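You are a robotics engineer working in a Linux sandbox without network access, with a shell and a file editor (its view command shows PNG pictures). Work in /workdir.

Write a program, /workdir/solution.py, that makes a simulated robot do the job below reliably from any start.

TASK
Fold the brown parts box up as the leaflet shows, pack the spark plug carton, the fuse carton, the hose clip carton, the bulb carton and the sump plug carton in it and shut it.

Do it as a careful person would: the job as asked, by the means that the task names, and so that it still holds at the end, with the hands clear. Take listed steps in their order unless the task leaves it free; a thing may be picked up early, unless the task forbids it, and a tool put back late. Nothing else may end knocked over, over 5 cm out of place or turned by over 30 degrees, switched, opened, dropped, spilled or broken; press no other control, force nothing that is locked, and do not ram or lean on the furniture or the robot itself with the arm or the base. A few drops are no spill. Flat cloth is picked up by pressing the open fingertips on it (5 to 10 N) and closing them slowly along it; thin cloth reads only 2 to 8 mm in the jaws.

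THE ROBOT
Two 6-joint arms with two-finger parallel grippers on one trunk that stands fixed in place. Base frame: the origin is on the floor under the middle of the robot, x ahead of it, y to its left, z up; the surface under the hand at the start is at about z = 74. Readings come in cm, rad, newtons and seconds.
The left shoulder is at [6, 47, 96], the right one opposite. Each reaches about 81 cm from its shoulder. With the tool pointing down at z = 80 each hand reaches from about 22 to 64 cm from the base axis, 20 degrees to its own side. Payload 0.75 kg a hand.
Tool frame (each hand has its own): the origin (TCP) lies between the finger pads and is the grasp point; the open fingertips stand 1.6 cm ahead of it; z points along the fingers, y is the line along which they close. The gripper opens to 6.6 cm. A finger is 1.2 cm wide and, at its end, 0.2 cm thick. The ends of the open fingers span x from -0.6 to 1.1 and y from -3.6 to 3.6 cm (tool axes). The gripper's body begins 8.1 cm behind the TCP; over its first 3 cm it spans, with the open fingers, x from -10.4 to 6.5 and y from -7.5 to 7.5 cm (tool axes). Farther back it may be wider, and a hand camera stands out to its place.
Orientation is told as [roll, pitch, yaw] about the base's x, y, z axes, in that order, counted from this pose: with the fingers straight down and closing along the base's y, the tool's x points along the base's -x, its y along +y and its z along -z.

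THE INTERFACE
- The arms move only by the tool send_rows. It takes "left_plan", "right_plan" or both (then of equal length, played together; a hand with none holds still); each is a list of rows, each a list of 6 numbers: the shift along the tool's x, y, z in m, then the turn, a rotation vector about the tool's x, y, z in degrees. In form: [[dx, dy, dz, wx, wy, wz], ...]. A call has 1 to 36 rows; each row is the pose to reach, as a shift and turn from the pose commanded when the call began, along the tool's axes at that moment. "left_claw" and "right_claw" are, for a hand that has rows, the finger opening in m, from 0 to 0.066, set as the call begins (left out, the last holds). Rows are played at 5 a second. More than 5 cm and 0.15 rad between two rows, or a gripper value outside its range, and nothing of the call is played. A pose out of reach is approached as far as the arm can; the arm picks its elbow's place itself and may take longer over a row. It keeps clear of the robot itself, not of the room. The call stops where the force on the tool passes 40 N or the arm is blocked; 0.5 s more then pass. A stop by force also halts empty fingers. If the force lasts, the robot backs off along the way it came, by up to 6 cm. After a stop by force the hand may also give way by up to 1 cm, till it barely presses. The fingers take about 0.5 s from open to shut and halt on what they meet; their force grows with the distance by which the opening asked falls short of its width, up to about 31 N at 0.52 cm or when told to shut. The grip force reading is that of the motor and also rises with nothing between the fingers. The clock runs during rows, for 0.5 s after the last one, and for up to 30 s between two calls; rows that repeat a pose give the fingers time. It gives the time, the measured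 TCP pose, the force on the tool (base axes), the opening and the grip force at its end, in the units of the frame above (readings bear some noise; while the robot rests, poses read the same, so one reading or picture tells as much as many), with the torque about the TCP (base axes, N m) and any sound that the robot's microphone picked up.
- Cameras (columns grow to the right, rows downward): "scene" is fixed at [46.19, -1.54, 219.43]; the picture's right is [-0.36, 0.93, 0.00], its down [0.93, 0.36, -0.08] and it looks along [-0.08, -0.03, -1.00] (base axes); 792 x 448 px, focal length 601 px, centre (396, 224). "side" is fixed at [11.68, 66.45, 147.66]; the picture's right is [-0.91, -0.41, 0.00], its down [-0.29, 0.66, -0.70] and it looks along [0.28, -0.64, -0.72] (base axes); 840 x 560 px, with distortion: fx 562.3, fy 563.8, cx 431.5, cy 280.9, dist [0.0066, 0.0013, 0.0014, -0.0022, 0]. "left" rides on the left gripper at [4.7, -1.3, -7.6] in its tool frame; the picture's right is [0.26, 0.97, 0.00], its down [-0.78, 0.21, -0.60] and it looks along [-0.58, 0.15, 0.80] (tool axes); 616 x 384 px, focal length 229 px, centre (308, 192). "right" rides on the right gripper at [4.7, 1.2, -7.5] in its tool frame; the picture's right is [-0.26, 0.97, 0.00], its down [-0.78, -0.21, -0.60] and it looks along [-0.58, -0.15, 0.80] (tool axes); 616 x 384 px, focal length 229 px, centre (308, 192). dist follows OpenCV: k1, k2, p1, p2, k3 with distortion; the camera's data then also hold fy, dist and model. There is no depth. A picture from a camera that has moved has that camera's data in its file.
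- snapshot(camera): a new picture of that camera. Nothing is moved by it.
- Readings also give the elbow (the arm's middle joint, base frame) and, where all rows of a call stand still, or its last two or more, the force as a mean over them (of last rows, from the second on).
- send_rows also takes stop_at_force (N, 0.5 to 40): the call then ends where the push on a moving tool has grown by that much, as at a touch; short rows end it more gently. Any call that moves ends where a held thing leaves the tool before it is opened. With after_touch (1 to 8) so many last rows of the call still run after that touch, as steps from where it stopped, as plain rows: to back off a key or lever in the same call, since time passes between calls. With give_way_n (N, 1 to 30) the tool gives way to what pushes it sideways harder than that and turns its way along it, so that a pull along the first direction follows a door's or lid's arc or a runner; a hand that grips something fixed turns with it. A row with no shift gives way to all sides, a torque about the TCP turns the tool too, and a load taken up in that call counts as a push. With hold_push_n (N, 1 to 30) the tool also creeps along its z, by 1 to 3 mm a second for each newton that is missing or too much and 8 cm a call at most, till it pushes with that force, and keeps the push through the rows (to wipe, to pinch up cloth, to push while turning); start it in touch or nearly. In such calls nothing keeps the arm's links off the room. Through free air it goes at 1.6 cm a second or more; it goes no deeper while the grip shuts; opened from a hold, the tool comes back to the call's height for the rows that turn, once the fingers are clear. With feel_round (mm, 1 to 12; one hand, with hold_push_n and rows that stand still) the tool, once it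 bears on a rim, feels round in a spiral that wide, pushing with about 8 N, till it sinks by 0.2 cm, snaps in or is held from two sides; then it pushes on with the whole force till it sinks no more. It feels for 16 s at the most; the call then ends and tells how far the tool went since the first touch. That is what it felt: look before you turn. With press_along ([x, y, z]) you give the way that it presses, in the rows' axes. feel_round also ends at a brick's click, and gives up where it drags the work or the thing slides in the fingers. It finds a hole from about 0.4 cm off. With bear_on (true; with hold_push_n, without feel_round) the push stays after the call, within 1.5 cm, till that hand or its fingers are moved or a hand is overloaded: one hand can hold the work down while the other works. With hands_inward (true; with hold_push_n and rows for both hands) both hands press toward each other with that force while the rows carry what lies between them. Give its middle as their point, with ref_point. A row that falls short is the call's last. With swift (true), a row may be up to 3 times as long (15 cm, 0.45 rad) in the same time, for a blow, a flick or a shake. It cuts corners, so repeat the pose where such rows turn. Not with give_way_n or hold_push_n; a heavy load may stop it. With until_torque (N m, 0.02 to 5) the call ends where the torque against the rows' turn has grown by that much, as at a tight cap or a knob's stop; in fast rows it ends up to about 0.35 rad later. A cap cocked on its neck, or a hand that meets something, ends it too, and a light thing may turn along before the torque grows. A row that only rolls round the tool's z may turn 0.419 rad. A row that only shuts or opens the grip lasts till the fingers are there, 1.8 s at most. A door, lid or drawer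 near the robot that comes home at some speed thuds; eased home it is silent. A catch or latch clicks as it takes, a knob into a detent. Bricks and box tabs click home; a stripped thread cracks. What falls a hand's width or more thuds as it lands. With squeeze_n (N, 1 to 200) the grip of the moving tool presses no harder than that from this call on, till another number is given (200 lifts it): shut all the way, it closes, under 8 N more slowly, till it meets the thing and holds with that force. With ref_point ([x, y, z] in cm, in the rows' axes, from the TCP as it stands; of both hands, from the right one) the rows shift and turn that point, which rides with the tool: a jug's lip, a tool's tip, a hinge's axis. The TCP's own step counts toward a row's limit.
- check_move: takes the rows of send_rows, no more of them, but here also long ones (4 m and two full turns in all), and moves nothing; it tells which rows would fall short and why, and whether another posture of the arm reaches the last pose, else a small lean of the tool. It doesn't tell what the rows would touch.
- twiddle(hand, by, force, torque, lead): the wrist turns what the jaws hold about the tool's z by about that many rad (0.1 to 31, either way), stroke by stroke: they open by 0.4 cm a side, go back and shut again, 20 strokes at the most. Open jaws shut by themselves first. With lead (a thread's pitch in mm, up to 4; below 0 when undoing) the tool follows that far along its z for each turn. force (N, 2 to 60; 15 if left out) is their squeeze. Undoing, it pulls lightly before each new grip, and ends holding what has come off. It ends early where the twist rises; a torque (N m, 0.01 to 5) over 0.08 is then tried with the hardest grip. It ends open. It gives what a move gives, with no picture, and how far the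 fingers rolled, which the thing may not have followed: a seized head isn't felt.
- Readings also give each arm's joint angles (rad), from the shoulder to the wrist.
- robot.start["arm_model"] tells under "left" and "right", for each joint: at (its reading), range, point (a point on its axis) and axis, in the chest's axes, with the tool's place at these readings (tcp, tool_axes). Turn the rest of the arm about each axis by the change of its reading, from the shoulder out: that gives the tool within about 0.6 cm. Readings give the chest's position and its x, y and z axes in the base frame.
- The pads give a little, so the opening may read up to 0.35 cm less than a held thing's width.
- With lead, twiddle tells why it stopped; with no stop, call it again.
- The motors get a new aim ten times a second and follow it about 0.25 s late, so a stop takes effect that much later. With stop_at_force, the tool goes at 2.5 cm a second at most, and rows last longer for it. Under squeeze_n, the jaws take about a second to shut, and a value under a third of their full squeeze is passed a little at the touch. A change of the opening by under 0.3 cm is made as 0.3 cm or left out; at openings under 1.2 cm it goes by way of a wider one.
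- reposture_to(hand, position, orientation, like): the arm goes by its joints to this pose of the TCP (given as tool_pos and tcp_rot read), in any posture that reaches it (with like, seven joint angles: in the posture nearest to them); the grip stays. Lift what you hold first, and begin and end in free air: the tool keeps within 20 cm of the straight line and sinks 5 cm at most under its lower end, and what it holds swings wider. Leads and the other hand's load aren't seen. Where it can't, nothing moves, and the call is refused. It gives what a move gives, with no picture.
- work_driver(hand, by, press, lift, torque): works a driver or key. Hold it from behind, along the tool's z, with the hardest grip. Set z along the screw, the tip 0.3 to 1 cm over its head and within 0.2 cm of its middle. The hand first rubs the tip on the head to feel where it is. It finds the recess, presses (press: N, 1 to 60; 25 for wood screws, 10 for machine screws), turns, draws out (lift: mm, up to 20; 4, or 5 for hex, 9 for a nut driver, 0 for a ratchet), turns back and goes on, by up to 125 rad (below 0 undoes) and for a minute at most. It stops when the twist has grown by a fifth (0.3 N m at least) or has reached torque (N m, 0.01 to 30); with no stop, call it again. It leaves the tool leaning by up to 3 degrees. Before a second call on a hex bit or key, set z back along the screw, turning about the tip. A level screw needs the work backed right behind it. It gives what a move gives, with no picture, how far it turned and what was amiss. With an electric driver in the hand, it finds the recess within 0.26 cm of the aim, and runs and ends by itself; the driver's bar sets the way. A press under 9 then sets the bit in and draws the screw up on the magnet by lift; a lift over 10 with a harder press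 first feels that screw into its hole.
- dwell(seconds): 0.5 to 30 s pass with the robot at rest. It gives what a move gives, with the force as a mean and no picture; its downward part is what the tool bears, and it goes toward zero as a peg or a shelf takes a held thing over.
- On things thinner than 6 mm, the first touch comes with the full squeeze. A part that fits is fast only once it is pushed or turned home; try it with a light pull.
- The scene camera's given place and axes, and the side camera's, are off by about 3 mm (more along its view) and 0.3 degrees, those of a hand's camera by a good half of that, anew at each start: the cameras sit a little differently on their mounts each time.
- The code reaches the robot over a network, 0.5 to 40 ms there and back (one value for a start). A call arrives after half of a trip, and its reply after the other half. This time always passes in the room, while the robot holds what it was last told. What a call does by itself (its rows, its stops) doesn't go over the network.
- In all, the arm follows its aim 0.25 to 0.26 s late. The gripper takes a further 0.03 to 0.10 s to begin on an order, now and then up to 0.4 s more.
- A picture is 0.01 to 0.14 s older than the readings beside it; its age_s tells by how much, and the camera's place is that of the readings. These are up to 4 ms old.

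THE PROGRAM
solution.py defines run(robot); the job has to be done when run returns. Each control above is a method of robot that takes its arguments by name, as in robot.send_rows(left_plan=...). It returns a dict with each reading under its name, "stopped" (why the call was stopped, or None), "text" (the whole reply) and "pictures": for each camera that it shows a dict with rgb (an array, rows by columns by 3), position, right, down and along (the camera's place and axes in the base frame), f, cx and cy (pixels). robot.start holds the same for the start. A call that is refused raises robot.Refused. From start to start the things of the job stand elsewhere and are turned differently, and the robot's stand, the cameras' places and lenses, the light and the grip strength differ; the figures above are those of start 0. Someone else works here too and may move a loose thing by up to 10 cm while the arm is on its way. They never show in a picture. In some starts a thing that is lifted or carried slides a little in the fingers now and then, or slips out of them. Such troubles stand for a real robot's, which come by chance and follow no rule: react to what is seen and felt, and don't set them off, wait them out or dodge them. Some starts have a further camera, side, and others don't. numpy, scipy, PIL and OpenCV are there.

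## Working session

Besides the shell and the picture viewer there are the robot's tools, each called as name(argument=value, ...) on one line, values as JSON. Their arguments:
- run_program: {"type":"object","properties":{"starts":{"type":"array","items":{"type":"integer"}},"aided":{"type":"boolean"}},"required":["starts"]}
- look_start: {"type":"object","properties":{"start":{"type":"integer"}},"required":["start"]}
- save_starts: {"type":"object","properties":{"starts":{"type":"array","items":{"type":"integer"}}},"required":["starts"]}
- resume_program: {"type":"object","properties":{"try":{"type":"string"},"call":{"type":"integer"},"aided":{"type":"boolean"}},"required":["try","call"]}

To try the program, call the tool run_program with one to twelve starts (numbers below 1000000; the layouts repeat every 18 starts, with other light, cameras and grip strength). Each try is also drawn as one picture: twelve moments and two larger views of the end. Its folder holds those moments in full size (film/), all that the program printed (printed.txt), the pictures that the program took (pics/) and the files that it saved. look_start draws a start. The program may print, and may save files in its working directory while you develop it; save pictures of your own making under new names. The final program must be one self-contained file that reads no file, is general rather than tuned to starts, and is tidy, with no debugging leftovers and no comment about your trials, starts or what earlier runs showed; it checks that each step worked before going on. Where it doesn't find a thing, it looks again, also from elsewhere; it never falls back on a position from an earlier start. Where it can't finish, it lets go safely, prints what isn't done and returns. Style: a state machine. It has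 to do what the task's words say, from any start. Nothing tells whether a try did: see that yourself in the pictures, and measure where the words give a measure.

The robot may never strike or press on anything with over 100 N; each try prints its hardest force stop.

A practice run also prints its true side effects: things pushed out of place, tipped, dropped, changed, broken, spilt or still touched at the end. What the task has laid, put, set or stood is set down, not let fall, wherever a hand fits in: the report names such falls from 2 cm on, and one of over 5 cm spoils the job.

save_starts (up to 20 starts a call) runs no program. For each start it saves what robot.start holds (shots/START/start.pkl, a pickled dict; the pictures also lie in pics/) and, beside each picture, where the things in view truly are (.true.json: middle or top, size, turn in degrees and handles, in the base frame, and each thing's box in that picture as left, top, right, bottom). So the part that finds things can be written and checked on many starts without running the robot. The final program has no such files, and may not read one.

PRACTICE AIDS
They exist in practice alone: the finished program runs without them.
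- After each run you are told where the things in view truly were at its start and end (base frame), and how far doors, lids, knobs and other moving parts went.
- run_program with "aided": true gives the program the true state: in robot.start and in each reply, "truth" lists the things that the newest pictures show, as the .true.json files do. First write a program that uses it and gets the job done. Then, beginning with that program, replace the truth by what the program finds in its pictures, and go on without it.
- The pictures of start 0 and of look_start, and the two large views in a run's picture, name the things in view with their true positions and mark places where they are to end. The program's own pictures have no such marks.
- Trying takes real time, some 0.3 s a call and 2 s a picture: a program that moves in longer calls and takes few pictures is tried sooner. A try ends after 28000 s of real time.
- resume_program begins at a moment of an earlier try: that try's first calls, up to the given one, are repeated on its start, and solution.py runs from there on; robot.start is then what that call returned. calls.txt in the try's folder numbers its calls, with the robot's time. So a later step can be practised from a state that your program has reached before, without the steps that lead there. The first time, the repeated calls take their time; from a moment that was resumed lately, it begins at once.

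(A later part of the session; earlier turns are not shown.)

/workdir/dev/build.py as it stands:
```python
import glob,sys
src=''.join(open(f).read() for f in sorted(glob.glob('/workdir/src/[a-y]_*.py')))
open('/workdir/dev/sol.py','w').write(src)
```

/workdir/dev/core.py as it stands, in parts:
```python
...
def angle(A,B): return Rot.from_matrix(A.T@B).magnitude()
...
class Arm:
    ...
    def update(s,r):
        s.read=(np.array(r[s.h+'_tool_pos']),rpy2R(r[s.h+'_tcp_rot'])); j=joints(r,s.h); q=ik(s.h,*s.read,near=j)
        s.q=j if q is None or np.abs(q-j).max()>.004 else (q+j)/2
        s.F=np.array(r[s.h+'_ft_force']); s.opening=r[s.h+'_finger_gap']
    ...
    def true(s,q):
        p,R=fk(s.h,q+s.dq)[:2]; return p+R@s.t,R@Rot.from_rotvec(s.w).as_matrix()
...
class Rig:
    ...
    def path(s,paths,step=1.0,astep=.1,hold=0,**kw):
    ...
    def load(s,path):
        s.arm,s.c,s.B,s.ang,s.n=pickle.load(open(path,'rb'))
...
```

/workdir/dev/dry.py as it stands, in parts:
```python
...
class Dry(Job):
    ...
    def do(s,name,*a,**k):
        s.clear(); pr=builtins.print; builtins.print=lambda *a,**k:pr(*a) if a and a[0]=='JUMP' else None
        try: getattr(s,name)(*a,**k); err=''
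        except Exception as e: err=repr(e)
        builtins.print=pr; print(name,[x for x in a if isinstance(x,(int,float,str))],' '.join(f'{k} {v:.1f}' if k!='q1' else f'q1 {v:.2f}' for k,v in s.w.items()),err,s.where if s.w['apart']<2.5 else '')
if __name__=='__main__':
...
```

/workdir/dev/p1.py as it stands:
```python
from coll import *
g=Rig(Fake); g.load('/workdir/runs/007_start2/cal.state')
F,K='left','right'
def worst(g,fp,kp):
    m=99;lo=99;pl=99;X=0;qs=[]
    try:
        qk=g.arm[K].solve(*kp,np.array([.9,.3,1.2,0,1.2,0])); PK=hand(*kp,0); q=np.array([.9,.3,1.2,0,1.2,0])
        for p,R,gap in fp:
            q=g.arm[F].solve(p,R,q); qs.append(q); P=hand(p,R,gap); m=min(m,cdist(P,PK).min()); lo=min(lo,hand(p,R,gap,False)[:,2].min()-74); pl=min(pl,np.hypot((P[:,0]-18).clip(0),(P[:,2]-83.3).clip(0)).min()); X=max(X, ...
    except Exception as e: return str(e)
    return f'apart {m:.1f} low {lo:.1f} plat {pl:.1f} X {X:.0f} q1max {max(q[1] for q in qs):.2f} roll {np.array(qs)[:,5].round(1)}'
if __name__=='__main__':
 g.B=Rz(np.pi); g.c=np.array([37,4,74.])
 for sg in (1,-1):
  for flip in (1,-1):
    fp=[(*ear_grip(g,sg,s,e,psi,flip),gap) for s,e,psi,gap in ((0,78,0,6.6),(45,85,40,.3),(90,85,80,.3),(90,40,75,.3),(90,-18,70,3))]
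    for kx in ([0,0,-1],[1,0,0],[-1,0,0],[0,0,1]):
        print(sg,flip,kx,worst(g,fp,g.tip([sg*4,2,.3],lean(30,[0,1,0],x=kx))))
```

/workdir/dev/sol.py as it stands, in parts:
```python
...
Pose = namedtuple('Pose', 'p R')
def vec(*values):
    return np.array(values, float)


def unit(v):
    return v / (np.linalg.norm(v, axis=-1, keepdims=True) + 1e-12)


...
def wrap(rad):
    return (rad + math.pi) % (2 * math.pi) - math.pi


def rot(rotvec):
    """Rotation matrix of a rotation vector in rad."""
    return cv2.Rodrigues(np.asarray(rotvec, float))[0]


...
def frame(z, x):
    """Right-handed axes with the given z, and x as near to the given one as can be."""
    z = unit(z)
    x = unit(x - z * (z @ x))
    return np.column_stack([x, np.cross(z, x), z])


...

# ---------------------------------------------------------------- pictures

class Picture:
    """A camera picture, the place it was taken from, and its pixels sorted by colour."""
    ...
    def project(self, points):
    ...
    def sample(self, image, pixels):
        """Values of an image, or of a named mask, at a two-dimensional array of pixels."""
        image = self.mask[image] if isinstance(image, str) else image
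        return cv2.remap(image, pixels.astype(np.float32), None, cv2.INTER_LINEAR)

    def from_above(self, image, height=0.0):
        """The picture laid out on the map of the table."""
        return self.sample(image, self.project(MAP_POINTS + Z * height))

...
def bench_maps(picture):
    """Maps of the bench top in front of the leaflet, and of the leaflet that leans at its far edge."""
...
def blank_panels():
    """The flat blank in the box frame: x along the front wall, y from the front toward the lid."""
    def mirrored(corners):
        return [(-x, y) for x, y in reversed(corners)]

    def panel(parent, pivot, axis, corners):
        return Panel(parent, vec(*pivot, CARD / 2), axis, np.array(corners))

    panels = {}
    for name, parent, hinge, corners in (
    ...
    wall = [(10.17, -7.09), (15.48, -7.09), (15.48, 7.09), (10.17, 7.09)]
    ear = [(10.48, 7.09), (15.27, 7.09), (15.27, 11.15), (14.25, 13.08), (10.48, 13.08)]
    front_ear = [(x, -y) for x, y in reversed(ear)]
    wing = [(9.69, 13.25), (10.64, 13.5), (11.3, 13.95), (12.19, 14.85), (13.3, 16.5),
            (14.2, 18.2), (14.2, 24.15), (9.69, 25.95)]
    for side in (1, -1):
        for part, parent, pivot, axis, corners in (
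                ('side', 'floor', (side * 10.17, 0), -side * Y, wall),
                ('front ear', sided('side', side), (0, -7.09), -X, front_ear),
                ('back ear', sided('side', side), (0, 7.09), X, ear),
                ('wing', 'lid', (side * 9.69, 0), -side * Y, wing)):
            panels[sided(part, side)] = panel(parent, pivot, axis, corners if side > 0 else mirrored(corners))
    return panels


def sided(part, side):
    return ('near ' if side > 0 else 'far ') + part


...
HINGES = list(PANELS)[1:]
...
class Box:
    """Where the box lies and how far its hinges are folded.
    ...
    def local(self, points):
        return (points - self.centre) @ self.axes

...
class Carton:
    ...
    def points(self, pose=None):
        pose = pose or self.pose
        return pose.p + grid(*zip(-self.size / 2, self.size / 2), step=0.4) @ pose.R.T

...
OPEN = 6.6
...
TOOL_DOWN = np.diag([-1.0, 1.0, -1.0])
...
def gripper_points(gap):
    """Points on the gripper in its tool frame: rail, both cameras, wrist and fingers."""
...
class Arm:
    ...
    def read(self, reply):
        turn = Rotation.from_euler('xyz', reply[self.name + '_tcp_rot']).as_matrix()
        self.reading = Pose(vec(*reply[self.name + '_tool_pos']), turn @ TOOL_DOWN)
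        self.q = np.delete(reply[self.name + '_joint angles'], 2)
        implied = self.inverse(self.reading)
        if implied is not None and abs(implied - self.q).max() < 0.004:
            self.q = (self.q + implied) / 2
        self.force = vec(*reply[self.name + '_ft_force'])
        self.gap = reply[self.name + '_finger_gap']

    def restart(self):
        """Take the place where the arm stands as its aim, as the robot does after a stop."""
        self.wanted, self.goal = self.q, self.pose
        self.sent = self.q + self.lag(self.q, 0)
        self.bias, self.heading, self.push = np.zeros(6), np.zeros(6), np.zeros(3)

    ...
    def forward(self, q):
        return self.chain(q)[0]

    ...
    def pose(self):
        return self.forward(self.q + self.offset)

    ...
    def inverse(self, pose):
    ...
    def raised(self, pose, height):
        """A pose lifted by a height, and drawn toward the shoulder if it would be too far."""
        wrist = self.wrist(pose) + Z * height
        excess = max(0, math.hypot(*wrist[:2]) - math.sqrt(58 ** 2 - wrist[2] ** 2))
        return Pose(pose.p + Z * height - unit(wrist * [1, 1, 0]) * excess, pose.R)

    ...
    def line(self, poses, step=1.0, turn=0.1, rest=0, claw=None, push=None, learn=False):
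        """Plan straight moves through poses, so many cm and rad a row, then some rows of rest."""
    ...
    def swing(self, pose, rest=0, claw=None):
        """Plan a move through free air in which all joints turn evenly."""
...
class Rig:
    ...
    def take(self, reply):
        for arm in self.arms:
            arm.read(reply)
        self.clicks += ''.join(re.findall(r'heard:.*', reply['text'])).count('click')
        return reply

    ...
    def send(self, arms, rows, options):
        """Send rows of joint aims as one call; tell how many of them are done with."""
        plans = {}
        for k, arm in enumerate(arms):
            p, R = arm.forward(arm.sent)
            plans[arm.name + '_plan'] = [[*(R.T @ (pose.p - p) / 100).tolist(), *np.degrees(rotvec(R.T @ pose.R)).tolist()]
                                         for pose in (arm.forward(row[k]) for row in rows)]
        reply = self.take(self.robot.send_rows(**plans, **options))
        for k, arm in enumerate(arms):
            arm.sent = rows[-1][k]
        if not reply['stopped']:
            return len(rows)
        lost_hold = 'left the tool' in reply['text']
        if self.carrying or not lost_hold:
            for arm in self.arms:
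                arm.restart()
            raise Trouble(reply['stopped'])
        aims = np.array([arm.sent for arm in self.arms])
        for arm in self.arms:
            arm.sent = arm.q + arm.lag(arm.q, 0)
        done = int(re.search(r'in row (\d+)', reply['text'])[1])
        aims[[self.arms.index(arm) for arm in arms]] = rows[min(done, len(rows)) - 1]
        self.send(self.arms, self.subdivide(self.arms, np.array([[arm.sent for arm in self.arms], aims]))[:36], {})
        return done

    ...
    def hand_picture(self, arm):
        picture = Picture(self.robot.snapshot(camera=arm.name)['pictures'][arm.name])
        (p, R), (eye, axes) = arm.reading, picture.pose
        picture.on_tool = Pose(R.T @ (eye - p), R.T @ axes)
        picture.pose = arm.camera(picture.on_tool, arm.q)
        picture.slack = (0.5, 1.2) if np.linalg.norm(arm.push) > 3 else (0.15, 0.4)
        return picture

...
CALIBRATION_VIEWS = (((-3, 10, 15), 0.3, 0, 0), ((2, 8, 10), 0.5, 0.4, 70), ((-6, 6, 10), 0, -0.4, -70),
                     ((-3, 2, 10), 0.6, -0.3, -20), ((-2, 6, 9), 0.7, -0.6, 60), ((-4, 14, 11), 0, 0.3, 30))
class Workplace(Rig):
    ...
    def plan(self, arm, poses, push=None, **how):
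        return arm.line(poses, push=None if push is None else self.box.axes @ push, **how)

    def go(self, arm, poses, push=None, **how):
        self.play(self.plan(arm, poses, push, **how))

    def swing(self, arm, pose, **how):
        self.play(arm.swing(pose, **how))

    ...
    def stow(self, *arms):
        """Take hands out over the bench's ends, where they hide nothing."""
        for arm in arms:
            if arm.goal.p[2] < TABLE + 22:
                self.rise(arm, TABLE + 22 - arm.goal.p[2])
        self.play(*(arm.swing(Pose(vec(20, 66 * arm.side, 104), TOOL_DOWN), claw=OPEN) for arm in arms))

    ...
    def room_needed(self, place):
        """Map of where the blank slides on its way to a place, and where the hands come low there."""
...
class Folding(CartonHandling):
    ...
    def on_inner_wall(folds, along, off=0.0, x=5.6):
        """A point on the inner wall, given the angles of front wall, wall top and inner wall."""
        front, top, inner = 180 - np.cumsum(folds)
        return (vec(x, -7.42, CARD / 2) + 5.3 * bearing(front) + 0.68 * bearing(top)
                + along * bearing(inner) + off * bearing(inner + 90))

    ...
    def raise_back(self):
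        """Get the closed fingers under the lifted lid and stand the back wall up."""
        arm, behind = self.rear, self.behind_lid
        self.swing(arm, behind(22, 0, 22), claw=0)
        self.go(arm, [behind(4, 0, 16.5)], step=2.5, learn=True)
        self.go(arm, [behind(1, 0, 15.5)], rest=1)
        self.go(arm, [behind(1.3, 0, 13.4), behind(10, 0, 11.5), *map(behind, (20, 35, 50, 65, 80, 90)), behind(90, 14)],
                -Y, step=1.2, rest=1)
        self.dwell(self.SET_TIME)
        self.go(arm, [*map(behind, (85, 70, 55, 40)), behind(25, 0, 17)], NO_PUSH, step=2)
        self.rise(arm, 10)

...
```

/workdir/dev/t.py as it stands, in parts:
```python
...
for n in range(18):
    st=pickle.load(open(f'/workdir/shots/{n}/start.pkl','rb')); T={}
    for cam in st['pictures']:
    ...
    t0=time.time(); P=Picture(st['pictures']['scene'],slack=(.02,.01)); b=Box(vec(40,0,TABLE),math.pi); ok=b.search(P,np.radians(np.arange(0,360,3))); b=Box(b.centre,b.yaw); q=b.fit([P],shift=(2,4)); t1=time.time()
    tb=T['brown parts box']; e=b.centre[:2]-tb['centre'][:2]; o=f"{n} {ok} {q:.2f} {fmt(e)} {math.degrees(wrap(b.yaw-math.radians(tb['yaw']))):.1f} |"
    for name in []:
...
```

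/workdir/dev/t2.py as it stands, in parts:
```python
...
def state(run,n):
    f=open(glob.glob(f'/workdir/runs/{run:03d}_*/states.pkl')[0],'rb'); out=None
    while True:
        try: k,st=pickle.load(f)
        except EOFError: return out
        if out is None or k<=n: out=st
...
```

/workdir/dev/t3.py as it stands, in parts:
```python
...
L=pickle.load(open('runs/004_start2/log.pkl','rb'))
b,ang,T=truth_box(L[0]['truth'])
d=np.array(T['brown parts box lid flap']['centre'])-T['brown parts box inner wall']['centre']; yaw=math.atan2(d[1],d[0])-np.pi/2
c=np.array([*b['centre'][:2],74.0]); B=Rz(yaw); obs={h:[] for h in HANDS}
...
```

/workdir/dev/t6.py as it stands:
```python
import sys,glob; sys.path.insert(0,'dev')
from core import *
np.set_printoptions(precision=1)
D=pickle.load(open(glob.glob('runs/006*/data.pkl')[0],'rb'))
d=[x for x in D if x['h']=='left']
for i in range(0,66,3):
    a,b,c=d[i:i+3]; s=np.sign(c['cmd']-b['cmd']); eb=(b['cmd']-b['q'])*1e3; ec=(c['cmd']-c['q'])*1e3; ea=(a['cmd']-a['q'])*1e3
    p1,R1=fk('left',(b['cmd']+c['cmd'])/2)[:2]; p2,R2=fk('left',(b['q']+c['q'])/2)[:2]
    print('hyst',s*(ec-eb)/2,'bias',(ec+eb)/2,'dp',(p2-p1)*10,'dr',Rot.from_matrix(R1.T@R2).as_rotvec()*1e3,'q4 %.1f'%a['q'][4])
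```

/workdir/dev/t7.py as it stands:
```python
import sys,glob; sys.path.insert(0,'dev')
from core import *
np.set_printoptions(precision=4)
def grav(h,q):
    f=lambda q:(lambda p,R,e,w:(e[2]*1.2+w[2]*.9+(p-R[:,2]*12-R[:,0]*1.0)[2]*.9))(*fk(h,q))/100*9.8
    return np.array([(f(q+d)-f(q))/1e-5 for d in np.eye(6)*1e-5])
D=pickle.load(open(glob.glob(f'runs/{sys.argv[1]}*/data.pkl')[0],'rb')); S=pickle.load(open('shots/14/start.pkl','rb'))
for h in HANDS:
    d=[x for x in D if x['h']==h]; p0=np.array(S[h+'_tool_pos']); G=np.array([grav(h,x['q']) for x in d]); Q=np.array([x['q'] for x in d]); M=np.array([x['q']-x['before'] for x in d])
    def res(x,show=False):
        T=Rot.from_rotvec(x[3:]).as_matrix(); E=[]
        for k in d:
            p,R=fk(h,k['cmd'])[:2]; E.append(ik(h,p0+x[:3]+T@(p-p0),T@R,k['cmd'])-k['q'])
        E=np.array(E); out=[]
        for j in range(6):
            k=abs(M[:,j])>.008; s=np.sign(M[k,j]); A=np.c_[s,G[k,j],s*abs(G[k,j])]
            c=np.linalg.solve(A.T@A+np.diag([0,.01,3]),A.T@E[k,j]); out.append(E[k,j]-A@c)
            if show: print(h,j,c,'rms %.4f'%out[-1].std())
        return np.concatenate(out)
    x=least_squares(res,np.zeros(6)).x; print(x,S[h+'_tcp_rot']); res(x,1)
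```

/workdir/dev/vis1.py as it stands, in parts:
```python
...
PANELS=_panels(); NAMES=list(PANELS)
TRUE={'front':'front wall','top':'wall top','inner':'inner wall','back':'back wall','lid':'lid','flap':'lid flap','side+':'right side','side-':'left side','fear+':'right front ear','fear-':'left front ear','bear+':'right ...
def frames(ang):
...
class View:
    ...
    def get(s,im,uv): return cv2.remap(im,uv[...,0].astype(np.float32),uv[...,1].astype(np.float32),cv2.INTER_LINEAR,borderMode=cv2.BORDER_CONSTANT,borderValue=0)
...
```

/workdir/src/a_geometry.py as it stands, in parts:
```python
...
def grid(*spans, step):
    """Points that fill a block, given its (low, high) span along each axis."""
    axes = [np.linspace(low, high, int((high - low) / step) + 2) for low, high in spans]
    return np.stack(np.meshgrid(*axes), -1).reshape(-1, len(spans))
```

```bash
cd /workdir/dev; mkdir -p old; mv t.py t1.py t3.py t4.py t5.py t6.py t7.py p1.py old/ 2>/dev/null
cat > devjob.py <<'EOF'
import sys, pickle, time, traceback, glob, functools, os
sys.path.insert(0,'/workdir/dev')
import sol
from sol import *
np.set_printoptions(precision=2,suppress=True,linewidth=200)
def truth_angles(T,mirror):
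    m={'front':'front wall','top':'wall top','inner':'inner wall','back':'back wall','lid':'lid','flap':'lid flap'}
    for s in (1,-1):
        w='right' if s*mirror>0 else 'left'
        for p,q in (('side','side'),('front ear','front ear'),('back ear','back ear'),('wing','lid wing')): m[sided(p,s)]=f'{w} {q}'
    return {k:T['brown parts box '+v]['now'] for k,v in m.items() if 'brown parts box '+v in T}
class Proxy:
    def __init__(s,r): s.r=r; s.start=r.start; s.Refused=r.Refused; s.n=0; s.T={}; s.fresh={}; s.clock=0; s.job=None
    def __getattr__(s,name):
        f=getattr(s.r,name)
        def call(**k):
            s.n+=1; x=f(**k); s.clock=x.get('clock',s.clock)
            if x.get('truth'):
                t=x['truth']; s.fresh={a['name']:a for a in (t['things'] if isinstance(t,dict) else t)}; s.T.update(s.fresh)
            if x.get('stopped'): print(f'   !! call {s.n} stopped:',x['stopped'],'|',x['text'][:150].replace('\n',' '))
            for h in re.findall(r'heard:.*',x['text']): print(f'   !! call {s.n}',h)
            if name!='snapshot':
                j=s.job
                with open('trace.txt','a') as o:
                    for a in j.arms:
                        if name=='send_rows' and a.name+'_plan' in k:
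                            b=j.box; L=(lambda p:b.local(p)) if b else (lambda p:p); A=b.axes if b else np.eye(3)
                            q=np.delete(x[a.name+'_joint angles'],2); P=a.forward(q+a.offset)
                            o.write(f"{s.n} {s.clock:.0f} {'/'.join(j.stack[-2:])} {a.name[0]} rows {len(k[a.name+'_plan'])} goal {L(a.goal.p)} off {(P.p-a.goal.p)@A} F {np.array(x[a.name+'_ft_force'])@A} push {a.push@A} gap {x[a.name+'_finger_gap']}\n")
            return x
        return call
class Dev(Job):
    stack=[]
    def __init__(s,robot):
        p=Proxy(robot); super().__init__(p); p.job=s; s.pics=[]
    def keep(s,tag):
        d={k:v for k,v in s.__dict__.items() if k not in('robot','pics')}
        pickle.dump((s.robot.n,tag,d),open('states.pkl','ab'))
    def resume(s,run,n):
        f=open(glob.glob(f'/workdir/runs/{run:03d}_*/states.pkl')[0],'rb'); st=None
        while True:
            try: k,tag,d=pickle.load(f)
            except EOFError: break
            if k==n: st=d
        s.__dict__.update(st); s.robot.n=n
    def logpic(s,p,cam):
        pickle.dump(dict(n=s.robot.n,tag='/'.join(s.stack[-2:]),cam=cam,pic=p.data,pose=tuple(p.pose),slack=p.slack,box=copy.deepcopy(s.box),cartons=copy.deepcopy(s.cartons),T=dict(s.robot.T),fresh=list(s.robot.fresh),arms=copy.deepcopy(s.arms)),open('log.pkl','ab')); return p
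    def hand_picture(s,arm): return s.logpic(super().hand_picture(arm),arm.name)
    def scene_picture(s): return s.logpic(super().scene_picture(),'scene')
    def boxerr(s):
        b=s.robot.T.get('brown parts box'); o=f'box {s.box.centre[:2]} {math.degrees(s.box.yaw):.1f}'
        if b: o+=f" err {s.box.centre[:2]-b['centre'][:2]} {math.degrees(wrap(s.box.yaw-math.radians(b['yaw']))):.1f}"
        return o
    def look(s,ranges=None,viewer=None,*a,**k):
        r=super().look(ranges,viewer,*a,**k); t=truth_angles(s.robot.T,s.box.mirror)
        print(f'      look@{s.robot.n}',s.boxerr(),' '.join(f"{h}={r[h]:.0f}({t.get(h,'')})" for h in HINGES if h in (ranges or {}) or abs(t.get(h,r[h])-r[h])>7)); return r
    def carterr(s,c):
        t=s.robot.T.get(c.name+' carton'); o=f'{c.name} {c.pose.p} {c.size}'
        if t: o+=f" err {c.pose.p-t['centre']} {(math.degrees(math.atan2(c.pose.R[1,0],c.pose.R[0,0]))-t['yaw']+90)%180-90:.0f} tilt {t.get('tilt')}"
        return o
    def spot(s,arm,c,*a,**k):
        r=super().spot(arm,c,*a,**k); print(f'      spot@{s.robot.n} moved {r:.1f}',s.carterr(c)); return r
    def find_cartons(s):
        super().find_cartons()
        for c in s.cartons: print('      ',s.carterr(c))
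    def calibrate_on_blank(s):
        super().calibrate_on_blank(); print('      ',s.boxerr())
        for a in s.arms: print('      ',a.name,np.degrees(a.offset),a.mount[:3],np.degrees(a.mount[3:]))
    def pry(s,*a,**k):
        e=super().pry(*a,**k); print('      ground %.2f'%e.root[2]); return e
def traced(name):
    def f(s,*a,**k):
        args=[x if isinstance(x,(int,str)) else round(x,1) if isinstance(x,float) else x.name if hasattr(x,'name') else x if type(x) is tuple else '' for x in a]
        print('  '*len(s.stack)+f'{name}{[x for x in args if x!=""] or ""} @{s.robot.n} t={s.robot.clock:.0f}'); s.keep(name)
        s.stack.append(name)
        try: return getattr(Job,name)(s,*a,**k)
        finally: s.stack.pop()
    return f
for name in [x.name.lower() for x in State]+'come_clear take_stock drag_box set_aside slide transfer set_down hold_down start_panel raise_side crease_side turn_front_ear sweep_back_ear raise_front roll_front latch_front crease_lid_panel lift_lid raise_back close_lid pack_carton'.split():
    if hasattr(Job,name): setattr(Dev,name,traced(name))
def practice(body):
    def run(robot):
        sys.stdout=open('out.txt','w',buffering=1); t0=time.time(); g=Dev(robot)
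        try: body(g)
        except SystemError as e: print('ABORT',e)
        except Exception: print(traceback.format_exc()[-1500:])
        g.keep('end'); print('end @%d t=%.0f real %.0f cpu %.0f'%(g.robot.n,g.robot.clock,time.time()-t0,time.process_time()))
    return run
def loadlog(run,name='log.pkl'):
    f=open(glob.glob(f'/workdir/runs/{run:03d}_*/{name}')[0],'rb'); L=[]
    while True:
        try: L.append(pickle.load(f))
        except EOFError: return L
EOF
cat > dry2.py <<'EOF'
"""dry run: ideal arms, truth instead of vision"""
import sys,json,pickle,time
from sol import *
from scipy.spatial.distance import cdist
np.set_printoptions(precision=1,suppress=True,linewidth=200)
class Fake:
    class Refused(Exception): pass
    def __init__(s,n): s.start=pickle.load(open(f'/workdir/shots/{n}/start.pkl','rb'))
def truth(n):
    import glob
    T={}
    for f in glob.glob(f'/workdir/shots/{n}/pics/*.true.json'): T.update({t['name']:t for t in json.load(open(f))['things']})
    return T
REST={'side':92,'front ear':88,'back ear':95,'wing':95,'flap':76}
class Dry(Job):
    TRIES=1
    def __init__(s,n,verbose=0):
        super().__init__(Fake(n)); s.T=truth(n); s.verbose=verbose; s.t=0; s.calls=0; s.npic=0; s.clear(); s.moves=[]; s.stack=[]
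    def clear(s): s.w=dict(apart=99,low=99,plat=99,leaf=0,q1=0,cart=99)
    def reposture(s,arm,p): arm.q=arm.inverse(Pose(p,TOOL_DOWN)); arm.restart()
    def dwell(s,t): s.t+=t; s.calls+=1
    def settle(s,*a): s.t+=1; s.calls+=1
    def find_blank(s):
        s.bench,s.leaflet=bench_maps(Picture(s.robot.start['pictures']['scene'])); b=s.T['brown parts box']
        s.box=Box(vec(*b['centre'][:2],74),math.radians(b['yaw']))
        for c in s.cartons:
            t=s.T.get(c.name+' carton'); c.pose=Pose(vec(*t['centre']),rot(Z*math.radians(t['yaw'])))
    def calibrate_on_blank(s):
        for arm in s.arms:
            for offset, away, across, roll in CALIBRATION_VIEWS:
                point = s.box.centre + vec(*offset) * [1, arm.side, 1]
                out = unit((point - arm.shoulder) * [1, 1, 0])
                axes = frame(-Z + out * away + np.cross(Z, out) * across * arm.side, rot(Z * math.radians(roll * arm.side)) @ -out)
                s.swing(arm, arm.raised(Pose(point, axes), 0), claw=OPEN, rest=2)
            s.stow(arm)
    def find_cartons(s): pass
    def spot(s,*a): s.npic+=1; return 0.
    def hand_picture(s,a): return None
    def look(s,ranges=None,viewer=None):
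        s.npic+=3
        for h in ranges or {}:
            if ranges[h][1]<=45: s.box.angle[h]=20
            elif ranges[h][1]>100: s.box.angle[h]=[v for k,v in REST.items() if k in h][0]
        return s.box.angle
    def pinch(s,arm,what): s.go(arm,[arm.goal],claw=0,rest=4)
    def transfer(s,c,plan):
        s.moves.append(f'{c.name}:{plan.arm.name[0]}:{plan.cost:.1f}'); s.cw=c.size[1]; c.fit=lambda *a:(None,0); s.cur=c
        r=super().transfer(c,plan); s.cw=0; s.cur=None; return r
    def draw_along(s,arm,c,*a): s.moves.append(f'SLIDE {c.name}'); s.cur=c; super().draw_along(arm,c,*a); s.cur=None
    cw=0; cur=None
    def latch_front(s): s.cw=1; super().latch_front(); s.cw=0; s.clicks=2
    def play(s,*plans,**o):
        n=max(len(p.rows) for p in plans); w=s.w; s.t+=n*.2+.5; s.calls+=1
        for p in plans:
            if p.claw is not None: p.arm.gap=max(p.claw,s.cw)
            if p.push is not None: p.arm.push=p.push
        if s.box is None or s.cartons[0].pose is None: return
        others=cKDTree(np.vstack([c.points() for c in s.cartons if c is not s.cur and c not in s.packed]+[np.zeros((1,3))]))
        for k in range(n):
            for p in plans:
                A=p.arm; q=p.rows[min(k,len(p.rows)-1)]
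                if abs(q-A.wanted).max()>.5: print('JUMP',s.stack,A.name,A.wanted,q)
                A.q=A.wanted=q; w['q1']=max(w['q1'],q[1])
            P={A:A.pose.p+gripper_points(A.gap)@A.pose.R.T for A in s.arms}
            if np.linalg.norm(s.arms[0].pose.p-s.arms[1].pose.p)<35: w['apart']=min(w['apart'],cdist(*P.values()).min())
            for p in plans:
                A=p.arm; x=P[A]; b=x[gripper_points(A.gap)[:,2]<-7]; w['low']=min(w['low'],b[:,2].min()-74)
                w['plat']=min(w['plat'],np.hypot((x[:,0]-18).clip(0),(x[:,2]-83.3).clip(0)).min()); w['leaf']=max(w['leaf'],(x[:,0]-.8*(x[:,2]-74))[abs(x[:,1])<46].max(initial=0))
                w['cart']=min(w['cart'],others.query(x,distance_upper_bound=9)[0].min())
def traced(name):
    def f(s,*a,**k):
        s.clear(); s.stack=[name]; t=s.t
        try: return getattr(Job,name)(s,*a,**k)
        finally:
            w=s.w; bad=w['apart']<1.3 or w['low']<1.5 or w['plat']<1.3 or w['leaf']>59 or w['cart']<1
            if s.verbose or bad: print('  ',name,f't {s.t-t:.0f}',' '.join(f'{k} {v:.1f}' if k!='q1' else f'q1 {v:.2f}' for k,v in w.items()),'BAD'*int(bad))
    return f
for x in list(State)[:-1]: setattr(Dry,x.name.lower(),traced(x.name.lower()))
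if __name__=='__main__':
    for n in map(int,sys.argv[2:]):
        t0=time.time(); g=Dry(n,int(sys.argv[1])); print('start',n); g.run(); print('  t %.0f calls %d pics %d cpu %.0f'%(g.t,g.calls,g.npic,time.time()-t0),g.moves)
EOF
python build.py; python dry2.py 1 2
```

```text
start 2
   survey t 62 apart 99.0 low 9.1 plat 11.3 leaf 39.8 q1 0.74 cart 99.0 
   sides t 172 apart 0.3 low 3.4 plat 1.9 leaf 59.1 q1 0.96 cart 1.9 BAD
   front_ears t 64 apart 5.7 low 4.3 plat 6.8 leaf 49.1 q1 1.04 cart 99.0 
   front_wall t 102 apart 1.6 low 2.3 plat 6.3 leaf 49.4 q1 1.17 cart 6.3 
   back_ears t 52 apart 6.6 low 4.9 plat 3.6 leaf 54.1 q1 0.92 cart 99.0 
   lid_panels t 124 apart 1.5 low 2.7 plat 1.9 leaf 55.6 q1 1.14 cart 5.9 
   back_wall t 96 apart 2.9 low 3.3 plat 8.1 leaf 47.8 q1 0.94 cart 3.0 
   pack t 137 apart 24.0 low 9.2 plat 2.0 leaf 56.1 q1 1.10 cart 4.5 
   shut t 61 apart 1.1 low 4.9 plat 10.9 leaf 38.8 q1 0.81 cart 99.0 BAD
The box is folded, packed and shut.
  t 869 calls 426 pics 98 cpu 13 ['sump plug:r:0.2', 'bulb:r:0.5', 'spark plug:l:1.6', 'fuse:l:2.3', 'hose clip:l:1.0', 'bulb:r:1.3', 'sump plug:r:1.4']
```

```bash
cd /workdir/dev; python - <<'EOF'
import re
s=open('dry2.py').read()
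s=s.replace("""            if np.linalg.norm(s.arms[0].pose.p-s.arms[1].pose.p)<35: w['apart']=min(w['apart'],cdist(*P.values()).min())
""","""            old=dict(w)
            if np.linalg.norm(s.arms[0].pose.p-s.arms[1].pose.p)<35: w['apart']=min(w['apart'],cdist(*P.values()).min())
""")
s=s.replace("""distance_upper_bound=9)[0].min())
""","""distance_upper_bound=9)[0].min())
            for key in w:
                if w[key]!=old[key]: s.where[key]=' '.join(f'{f.name}:{f.lineno}' for f in traceback.extract_stack()[:-1] if 'sol.py' in f.filename and f.name not in('run','go','swing'))[-75:]+f' row {k}/{n}'
""")
s=s.replace("def clear(s): s.w=","def clear(s): s.where={}; s.w=").replace("import sys,json","import traceback,sys,json")
s=s.replace("bad=w['apart']<1.3 or w['low']<1.5 or w['plat']<1.3 or w['leaf']>59 or w['cart']<1","bad=[f'\\n        {k} {s.where[k]}' for k,b in dict(apart=w['apart']<1.3,low=w['low']<1.5,plat=w['plat']<1.3,leaf=w['leaf']>59,cart=w['cart']<1).items() if b]").replace("'BAD'*int(bad)","*bad")
open('dry2.py','w').write(s)
EOF
(python dry2.py 0 0 1 2 3 4 5 6 7 8 > a.txt 2>&1 &  python dry2.py 0 9 10 11 12 13 14 15 16 17 > b.txt 2>&1; wait); cat a.txt b.txt | grep -v "shut t\|close_lid\|The box is" | cut -c1-260
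```

```text
start 0
   sides t 244 apart 0.4 low 3.4 plat 1.9 leaf 59.1 q1 0.96 cart 2.2 
        apart sides:1685 hold_down:891 reach:879 row 4/5 
        leaf sides:1689 raise_side:1365 row 3/5
  t 909 calls 456 pics 102 cpu 15 ['spark plug:l:0.0', 'fuse:l:0.4', 'hose clip:l:0.1', 'bulb:r:0.5', 'spark plug:l:1.5', 'fuse:l:2.4', 'hose clip:l:1.0', 'bulb:r:1.3', 'sump plug:r:1.4']
start 1
   sides t 265 apart 0.4 low 3.4 plat 1.9 leaf 60.2 q1 0.96 cart 1.5 
        apart sides:1685 hold_down:891 reach:879 row 4/5 
        leaf sides:1684 bring_box_to:1254 clear_room:1249 set_aside:1199 transfer:1147 row 3/5
  t 931 calls 471 pics 104 cpu 16 ['spark plug:l:0.4', 'fuse:l:0.8', 'hose clip:l:0.3', 'bulb:r:0.4', 'sump plug:r:0.4', 'spark plug:l:1.5', 'fuse:l:2.3', 'hose clip:l:1.1', 'bulb:r:1.3', 'sump plug:r:1.5']
start 2
   sides t 172 apart 0.3 low 3.4 plat 1.9 leaf 59.1 q1 0.96 cart 1.9 
        apart sides:1685 hold_down:891 reach:880 row 0/5 
        leaf sides:1689 raise_side:1365 row 3/5
  t 869 calls 426 pics 98 cpu 12 ['sump plug:r:0.2', 'bulb:r:0.5', 'spark plug:l:1.6', 'fuse:l:2.3', 'hose clip:l:1.0', 'bulb:r:1.3', 'sump plug:r:1.4']
start 3
   sides t 215 apart 0.5 low 3.4 plat 1.9 leaf 59.1 q1 0.96 cart 1.2 
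        apart sides:1685 hold_down:891 reach:879 row 4/5 
        leaf sides:1689 raise_side:1365 row 3/5
  t 879 calls 439 pics 100 cpu 14 ['spark plug:l:0.4', 'fuse:l:0.4', 'hose clip:l:0.4', 'spark plug:l:1.7', 'fuse:l:2.4', 'hose clip:l:1.2', 'bulb:r:1.3', 'sump plug:r:1.4']
start 4
   sides t 200 apart 0.5 low 3.4 plat 1.9 leaf 59.1 q1 0.96 cart 1.8 
        apart sides:1685 hold_down:891 reach:879 row 4/5 
        leaf sides:1689 raise_side:1365 row 3/5
   pack t 152 apart 24.0 low 7.7 plat 1.9 leaf 61.7 q1 0.98 cart 4.3 
        leaf pack:1754 pack_carton:1271 transfer:1147 row 3/5
  t 878 calls 436 pics 100 cpu 19 ['spark plug:l:0.1', 'sump plug:r:0.3', 'spark plug:l:1.6', 'fuse:l:2.2', 'hose clip:l:2.1', 'SLIDE bulb', 'bulb:r:1.2', 'sump plug:r:1.5']
start 5
   sides t 220 apart 0.3 low 3.4 plat 1.9 leaf 59.1 q1 0.96 cart 2.2 
        apart sides:1685 hold_down:891 reach:880 row 0/5 
        leaf sides:1689 raise_side:1365 row 3/5
   pack t 139 apart 24.0 low 7.7 plat 5.0 leaf 65.5 q1 0.97 cart 6.4 
        leaf pack:1754 pack_carton:1271 transfer:1147 row 3/5
  t 885 calls 441 pics 100 cpu 16 ['spark plug:l:0.1', 'fuse:l:0.4', 'sump plug:r:0.3', 'spark plug:l:1.6', 'fuse:l:2.4', 'hose clip:l:2.1', 'bulb:r:1.3', 'sump plug:r:1.5']
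start 6
   sides t 216 apart 0.5 low 3.4 plat 1.9 leaf 59.1 q1 0.96 cart 1.6 
        apart sides:1685 hold_down:891 reach:879 row 4/5 
        leaf sides:1689 raise_side:1365 row 3/5
   pack t 145 apart 24.0 low 9.2 plat 1.4 leaf 60.3 q1 1.10 cart 6.4 
        leaf pack:1754 pack_carton:1271 transfer:1147 row 3/5
  t 887 calls 439 pics 100 cpu 15 ['spark plug:l:0.7', 'fuse:l:0.4', 'hose clip:l:0.4', 'spark plug:l:1.6', 'fuse:l:2.4', 'hose clip:l:1.1', 'bulb:r:1.1', 'sump plug:r:1.7']
start 7
   sides t 222 apart 0.2 low 3.4 plat 1.7 leaf 59.1 q1 0.96 cart 5.7 
        apart sides:1685 hold_down:891 reach:879 row 4/5 
        leaf sides:1689 raise_side:1365 row 3/5
   pack t 145 apart 23.9 low 5.2 plat 3.1 leaf 61.3 q1 1.10 cart 4.3 
        leaf pack:1754 pack_carton:1271 transfer:1147 row 3/5
  t 893 calls 442 pics 100 cpu 15 ['fuse:l:0.4', 'bulb:r:0.1', 'sump plug:r:0.2', 'spark plug:l:4.6', 'fuse:l:3.0', 'hose clip:l:1.4', 'bulb:r:1.1', 'sump plug:r:1.5']
start 8
   sides t 198 apart 0.2 low 3.4 plat 1.9 leaf 59.1 q1 0.96 cart 6.9 
        apart sides:1685 hold_down:891 reach:879 row 4/5 
        leaf sides:1689 raise_side:1365 row 3/5
  t 864 calls 426 pics 98 cpu 14 ['hose clip:l:0.2', 'sump plug:r:0.3', 'spark plug:l:1.6', 'fuse:l:2.2', 'hose clip:l:1.0', 'bulb:r:1.2', 'sump plug:r:1.5']
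start 9
   sides t 201 apart 0.2 low 3.4 plat 1.9 leaf 59.1 q1 0.96 cart 3.5 
        apart sides:1685 hold_down:891 reach:880 row 0/5 
        leaf sides:1689 raise_side:1365 row 3/5
   pack t 139 apart 24.0 low 7.5 plat 1.8 leaf 65.9 q1 1.10 cart 4.4 
        leaf pack:1754 pack_carton:1271 transfer:1147 row 3/5
  t 866 calls 426 pics 98 cpu 15 ['hose clip:l:0.1', 'bulb:r:0.4', 'spark plug:l:1.5', 'fuse:l:2.4', 'hose clip:l:1.0', 'bulb:r:1.3', 'sump plug:r:2.8']
start 10
   sides t 173 apart 0.2 low 3.4 plat 1.9 leaf 59.1 q1 0.96 cart 4.9 
        apart sides:1685 hold_down:891 reach:880 row 0/5 
        leaf sides:1689 raise_side:1365 row 3/5
   pack t 138 apart 24.0 low 7.8 plat 2.8 leaf 66.7 q1 1.15 cart 5.2 
        leaf pack:1754 pack_carton:1271 transfer:1147 row 3/5
  t 871 calls 426 pics 98 cpu 16 ['spark plug:l:0.3', 'bulb:r:0.8', 'spark plug:l:1.6', 'fuse:l:4.0', 'hose clip:l:1.1', 'bulb:r:1.3', 'sump plug:r:1.4']
start 11
   sides t 263 apart 0.2 low 3.4 plat 1.9 leaf 60.8 q1 0.96 cart 3.1 
        apart sides:1685 hold_down:891 reach:880 row 0/5 
        leaf sides:1684 bring_box_to:1254 clear_room:1249 set_aside:1199 transfer:1147 row 3/5
  t 926 calls 471 pics 104 cpu 13 ['spark plug:l:0.4', 'fuse:l:0.7', 'hose clip:l:0.4', 'bulb:r:0.3', 'sump plug:r:0.1', 'spark plug:l:1.7', 'fuse:l:2.2', 'hose clip:l:1.1', 'bulb:r:1.2', 'sump plug:r:1.4']
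start 12
   sides t 224 apart 0.5 low 3.4 plat 1.9 leaf 61.5 q1 1.04 cart 2.4 
        apart sides:1685 hold_down:891 reach:879 row 4/5 
        leaf sides:1684 bring_box_to:1254 clear_room:1249 set_aside:1199 transfer:1147 row 3/5
  t 891 calls 441 pics 100 cpu 12 ['fuse:l:0.4', 'hose clip:l:0.9', 'bulb:r:0.4', 'spark plug:l:1.6', 'fuse:l:2.4', 'hose clip:l:1.1', 'bulb:r:1.3', 'sump plug:r:1.4']
start 13
   sides t 205 apart 0.3 low 3.4 plat 1.9 leaf 59.1 q1 0.96 cart 2.9 
        apart sides:1685 hold_down:891 reach:879 row 4/5 
        leaf sides:1689 raise_side:1365 row 3/5
   pack t 152 apart 24.0 low 4.2 plat 1.3 leaf 62.5 q1 1.12 cart 6.8 
        leaf pack:1754 pack_carton:1270 set_aside:1200 slide:1223 draw_along:1233 row 3/4
  t 883 calls 444 pics 102 cpu 15 ['fuse:l:0.1', 'SLIDE hose clip', 'hose clip:l:0.3', 'SLIDE spark plug', 'spark plug:l:4.8', 'fuse:l:2.2', 'hose clip:l:1.1', 'bulb:r:1.3', 'sump plug:r:1.4']
start 14
JUMP ['sides'] right [1.  0.3 2.4 0.3 0.  0.7] [ 1.   0.3  2.4  1.   0.  -0. ]
JUMP ['sides'] right [ 1.   0.3  2.4  1.   0.  -0. ] [ 1.   0.3  2.4  2.8  0.  -1.7]
JUMP ['sides'] right [ 1.   0.3  2.4  3.   0.  -1.9] [ 0.9  0.3  2.4  1.5  0.  -0.5]
JUMP ['sides'] right [ 0.9  0.3  2.4  1.5  0.  -0.5] [0.9 0.4 2.4 0.9 0.  0. ]
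   sides t 213 apart 0.6 low 3.4 plat 0.0 leaf 59.1 q1 0.99 cart 1.6 
        apart sides:1685 hold_down:891 reach:879 row 4/5 
        plat sides:1684 bring_box_to:1257 drag_box:1029 row 3/6 
        leaf sides:1689 raise_side:1365 row 3/5
  t 908 calls 456 pics 102 cpu 14 ['spark plug:l:0.2', 'fuse:l:0.2', 'hose clip:l:0.1', 'bulb:r:0.3', 'spark plug:l:1.6', 'fuse:l:2.3', 'hose clip:l:0.9', 'bulb:r:1.2', 'sump plug:r:1.4']
start 15
   sides t 237 apart 0.2 low 3.4 plat 1.8 leaf 59.1 q1 0.96 cart 2.8 
        apart sides:1685 hold_down:891 reach:880 row 0/5 
        leaf sides:1689 raise_side:1365 row 3/5
   pack t 136 apart 24.0 low 9.3 plat 3.0 leaf 61.0 q1 1.10 cart 6.7 
        leaf pack:1754 pack_carton:1271 transfer:1147 row 3/5
  t 899 calls 441 pics 100 cpu 15 ['spark plug:l:0.4', 'fuse:l:0.4', 'bulb:r:0.4', 'spark plug:l:1.7', 'fuse:l:2.2', 'hose clip:l:1.1', 'bulb:r:1.1', 'sump plug:r:1.4']
start 16
   sides t 239 apart 0.2 low 3.4 plat 1.6 leaf 59.1 q1 0.96 cart 2.1 
        apart sides:1685 hold_down:891 reach:880 row 0/5 
        leaf sides:1689 raise_side:1365 row 3/5
  t 904 calls 456 pics 102 cpu 13 ['spark plug:l:0.3', 'fuse:l:1.3', 'bulb:r:0.2', 'sump plug:r:0.1', 'spark plug:l:1.6', 'fuse:l:2.4', 'hose clip:l:1.2', 'bulb:r:1.2', 'sump plug:r:1.4']
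start 17
Could not fold the sides up: cartons are still in the way
  t 259 calls 172 pics 30 cpu 13 ['SLIDE spark plug', 'SLIDE spark plug', 'SLIDE spark plug', 'SLIDE spark plug', 'SLIDE spark plug', 'SLIDE spark plug', 'SLIDE spark plug', 'SLIDE spark plug', 'SLIDE spark plug', 'SLIDE spark plug', 'SLIDE spark plug', 'SLIDE
```

```bash
cd /workdir/dev; cat > lay.py <<'EOF'
from dry2 import *
ims=[]
for n in map(int,sys.argv[1:]):
    g=Dry(n); g.find_blank(); P=Picture(g.robot.start['pictures']['scene'])
    im=np.ascontiguousarray(P.from_above(P.data['rgb'])[:,:,::-1]); k=3
    big=grid((0,89.5),(-80,79.5),step=1)
    xs=np.arange(0,90,.5/k); ys=np.arange(-80,80,.5/k); pts=np.stack(np.broadcast_arrays(xs[:,None],ys,74.),-1)
    im=np.ascontiguousarray(P.sample(P.data['rgb'],P.project(pts))[:,:,::-1])
    for m,col in ((g.bench,(0,255,0)),(g.leaflet,(255,0,255)),(g.room_needed(FOLDING_PLACE),(0,0,255)),(g.room_needed(PACKING_PLACE),(0,160,255))):
        c,_=cv2.findContours(cv2.resize(m.astype(np.uint8),None,fx=k,fy=k,interpolation=0),cv2.RETR_LIST,cv2.CHAIN_APPROX_SIMPLE); cv2.drawContours(im,c,-1,col,1)
    for c in g.cartons:
        q=c.pose.p+np.array([(1,1,0),(1,-1,0),(-1,-1,0),(-1,1,0)])*c.size/2@c.pose.R.T
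        cv2.polylines(im,[np.round(np.c_[(q[:,1]+80)*2*k,q[:,0]*2*k]).astype(np.int32)],True,(0,255,255),1)
    cv2.line(im,(0,18*2*k),(2000,18*2*k),(255,255,0))
    im=np.ascontiguousarray(im[::-1,::-1][60:-40]); cv2.putText(im,str(n),(5,25),0,.9,(0,255,255),2); ims.append(im)
if len(ims)%2: ims.append(ims[0]*0)
cv2.imwrite('v.png',np.vstack([np.hstack(ims[i:i+2]) for i in range(0,len(ims),2)]))
EOF
python lay.py 14 17 13 10 7 4
```

```text
(no output)
```

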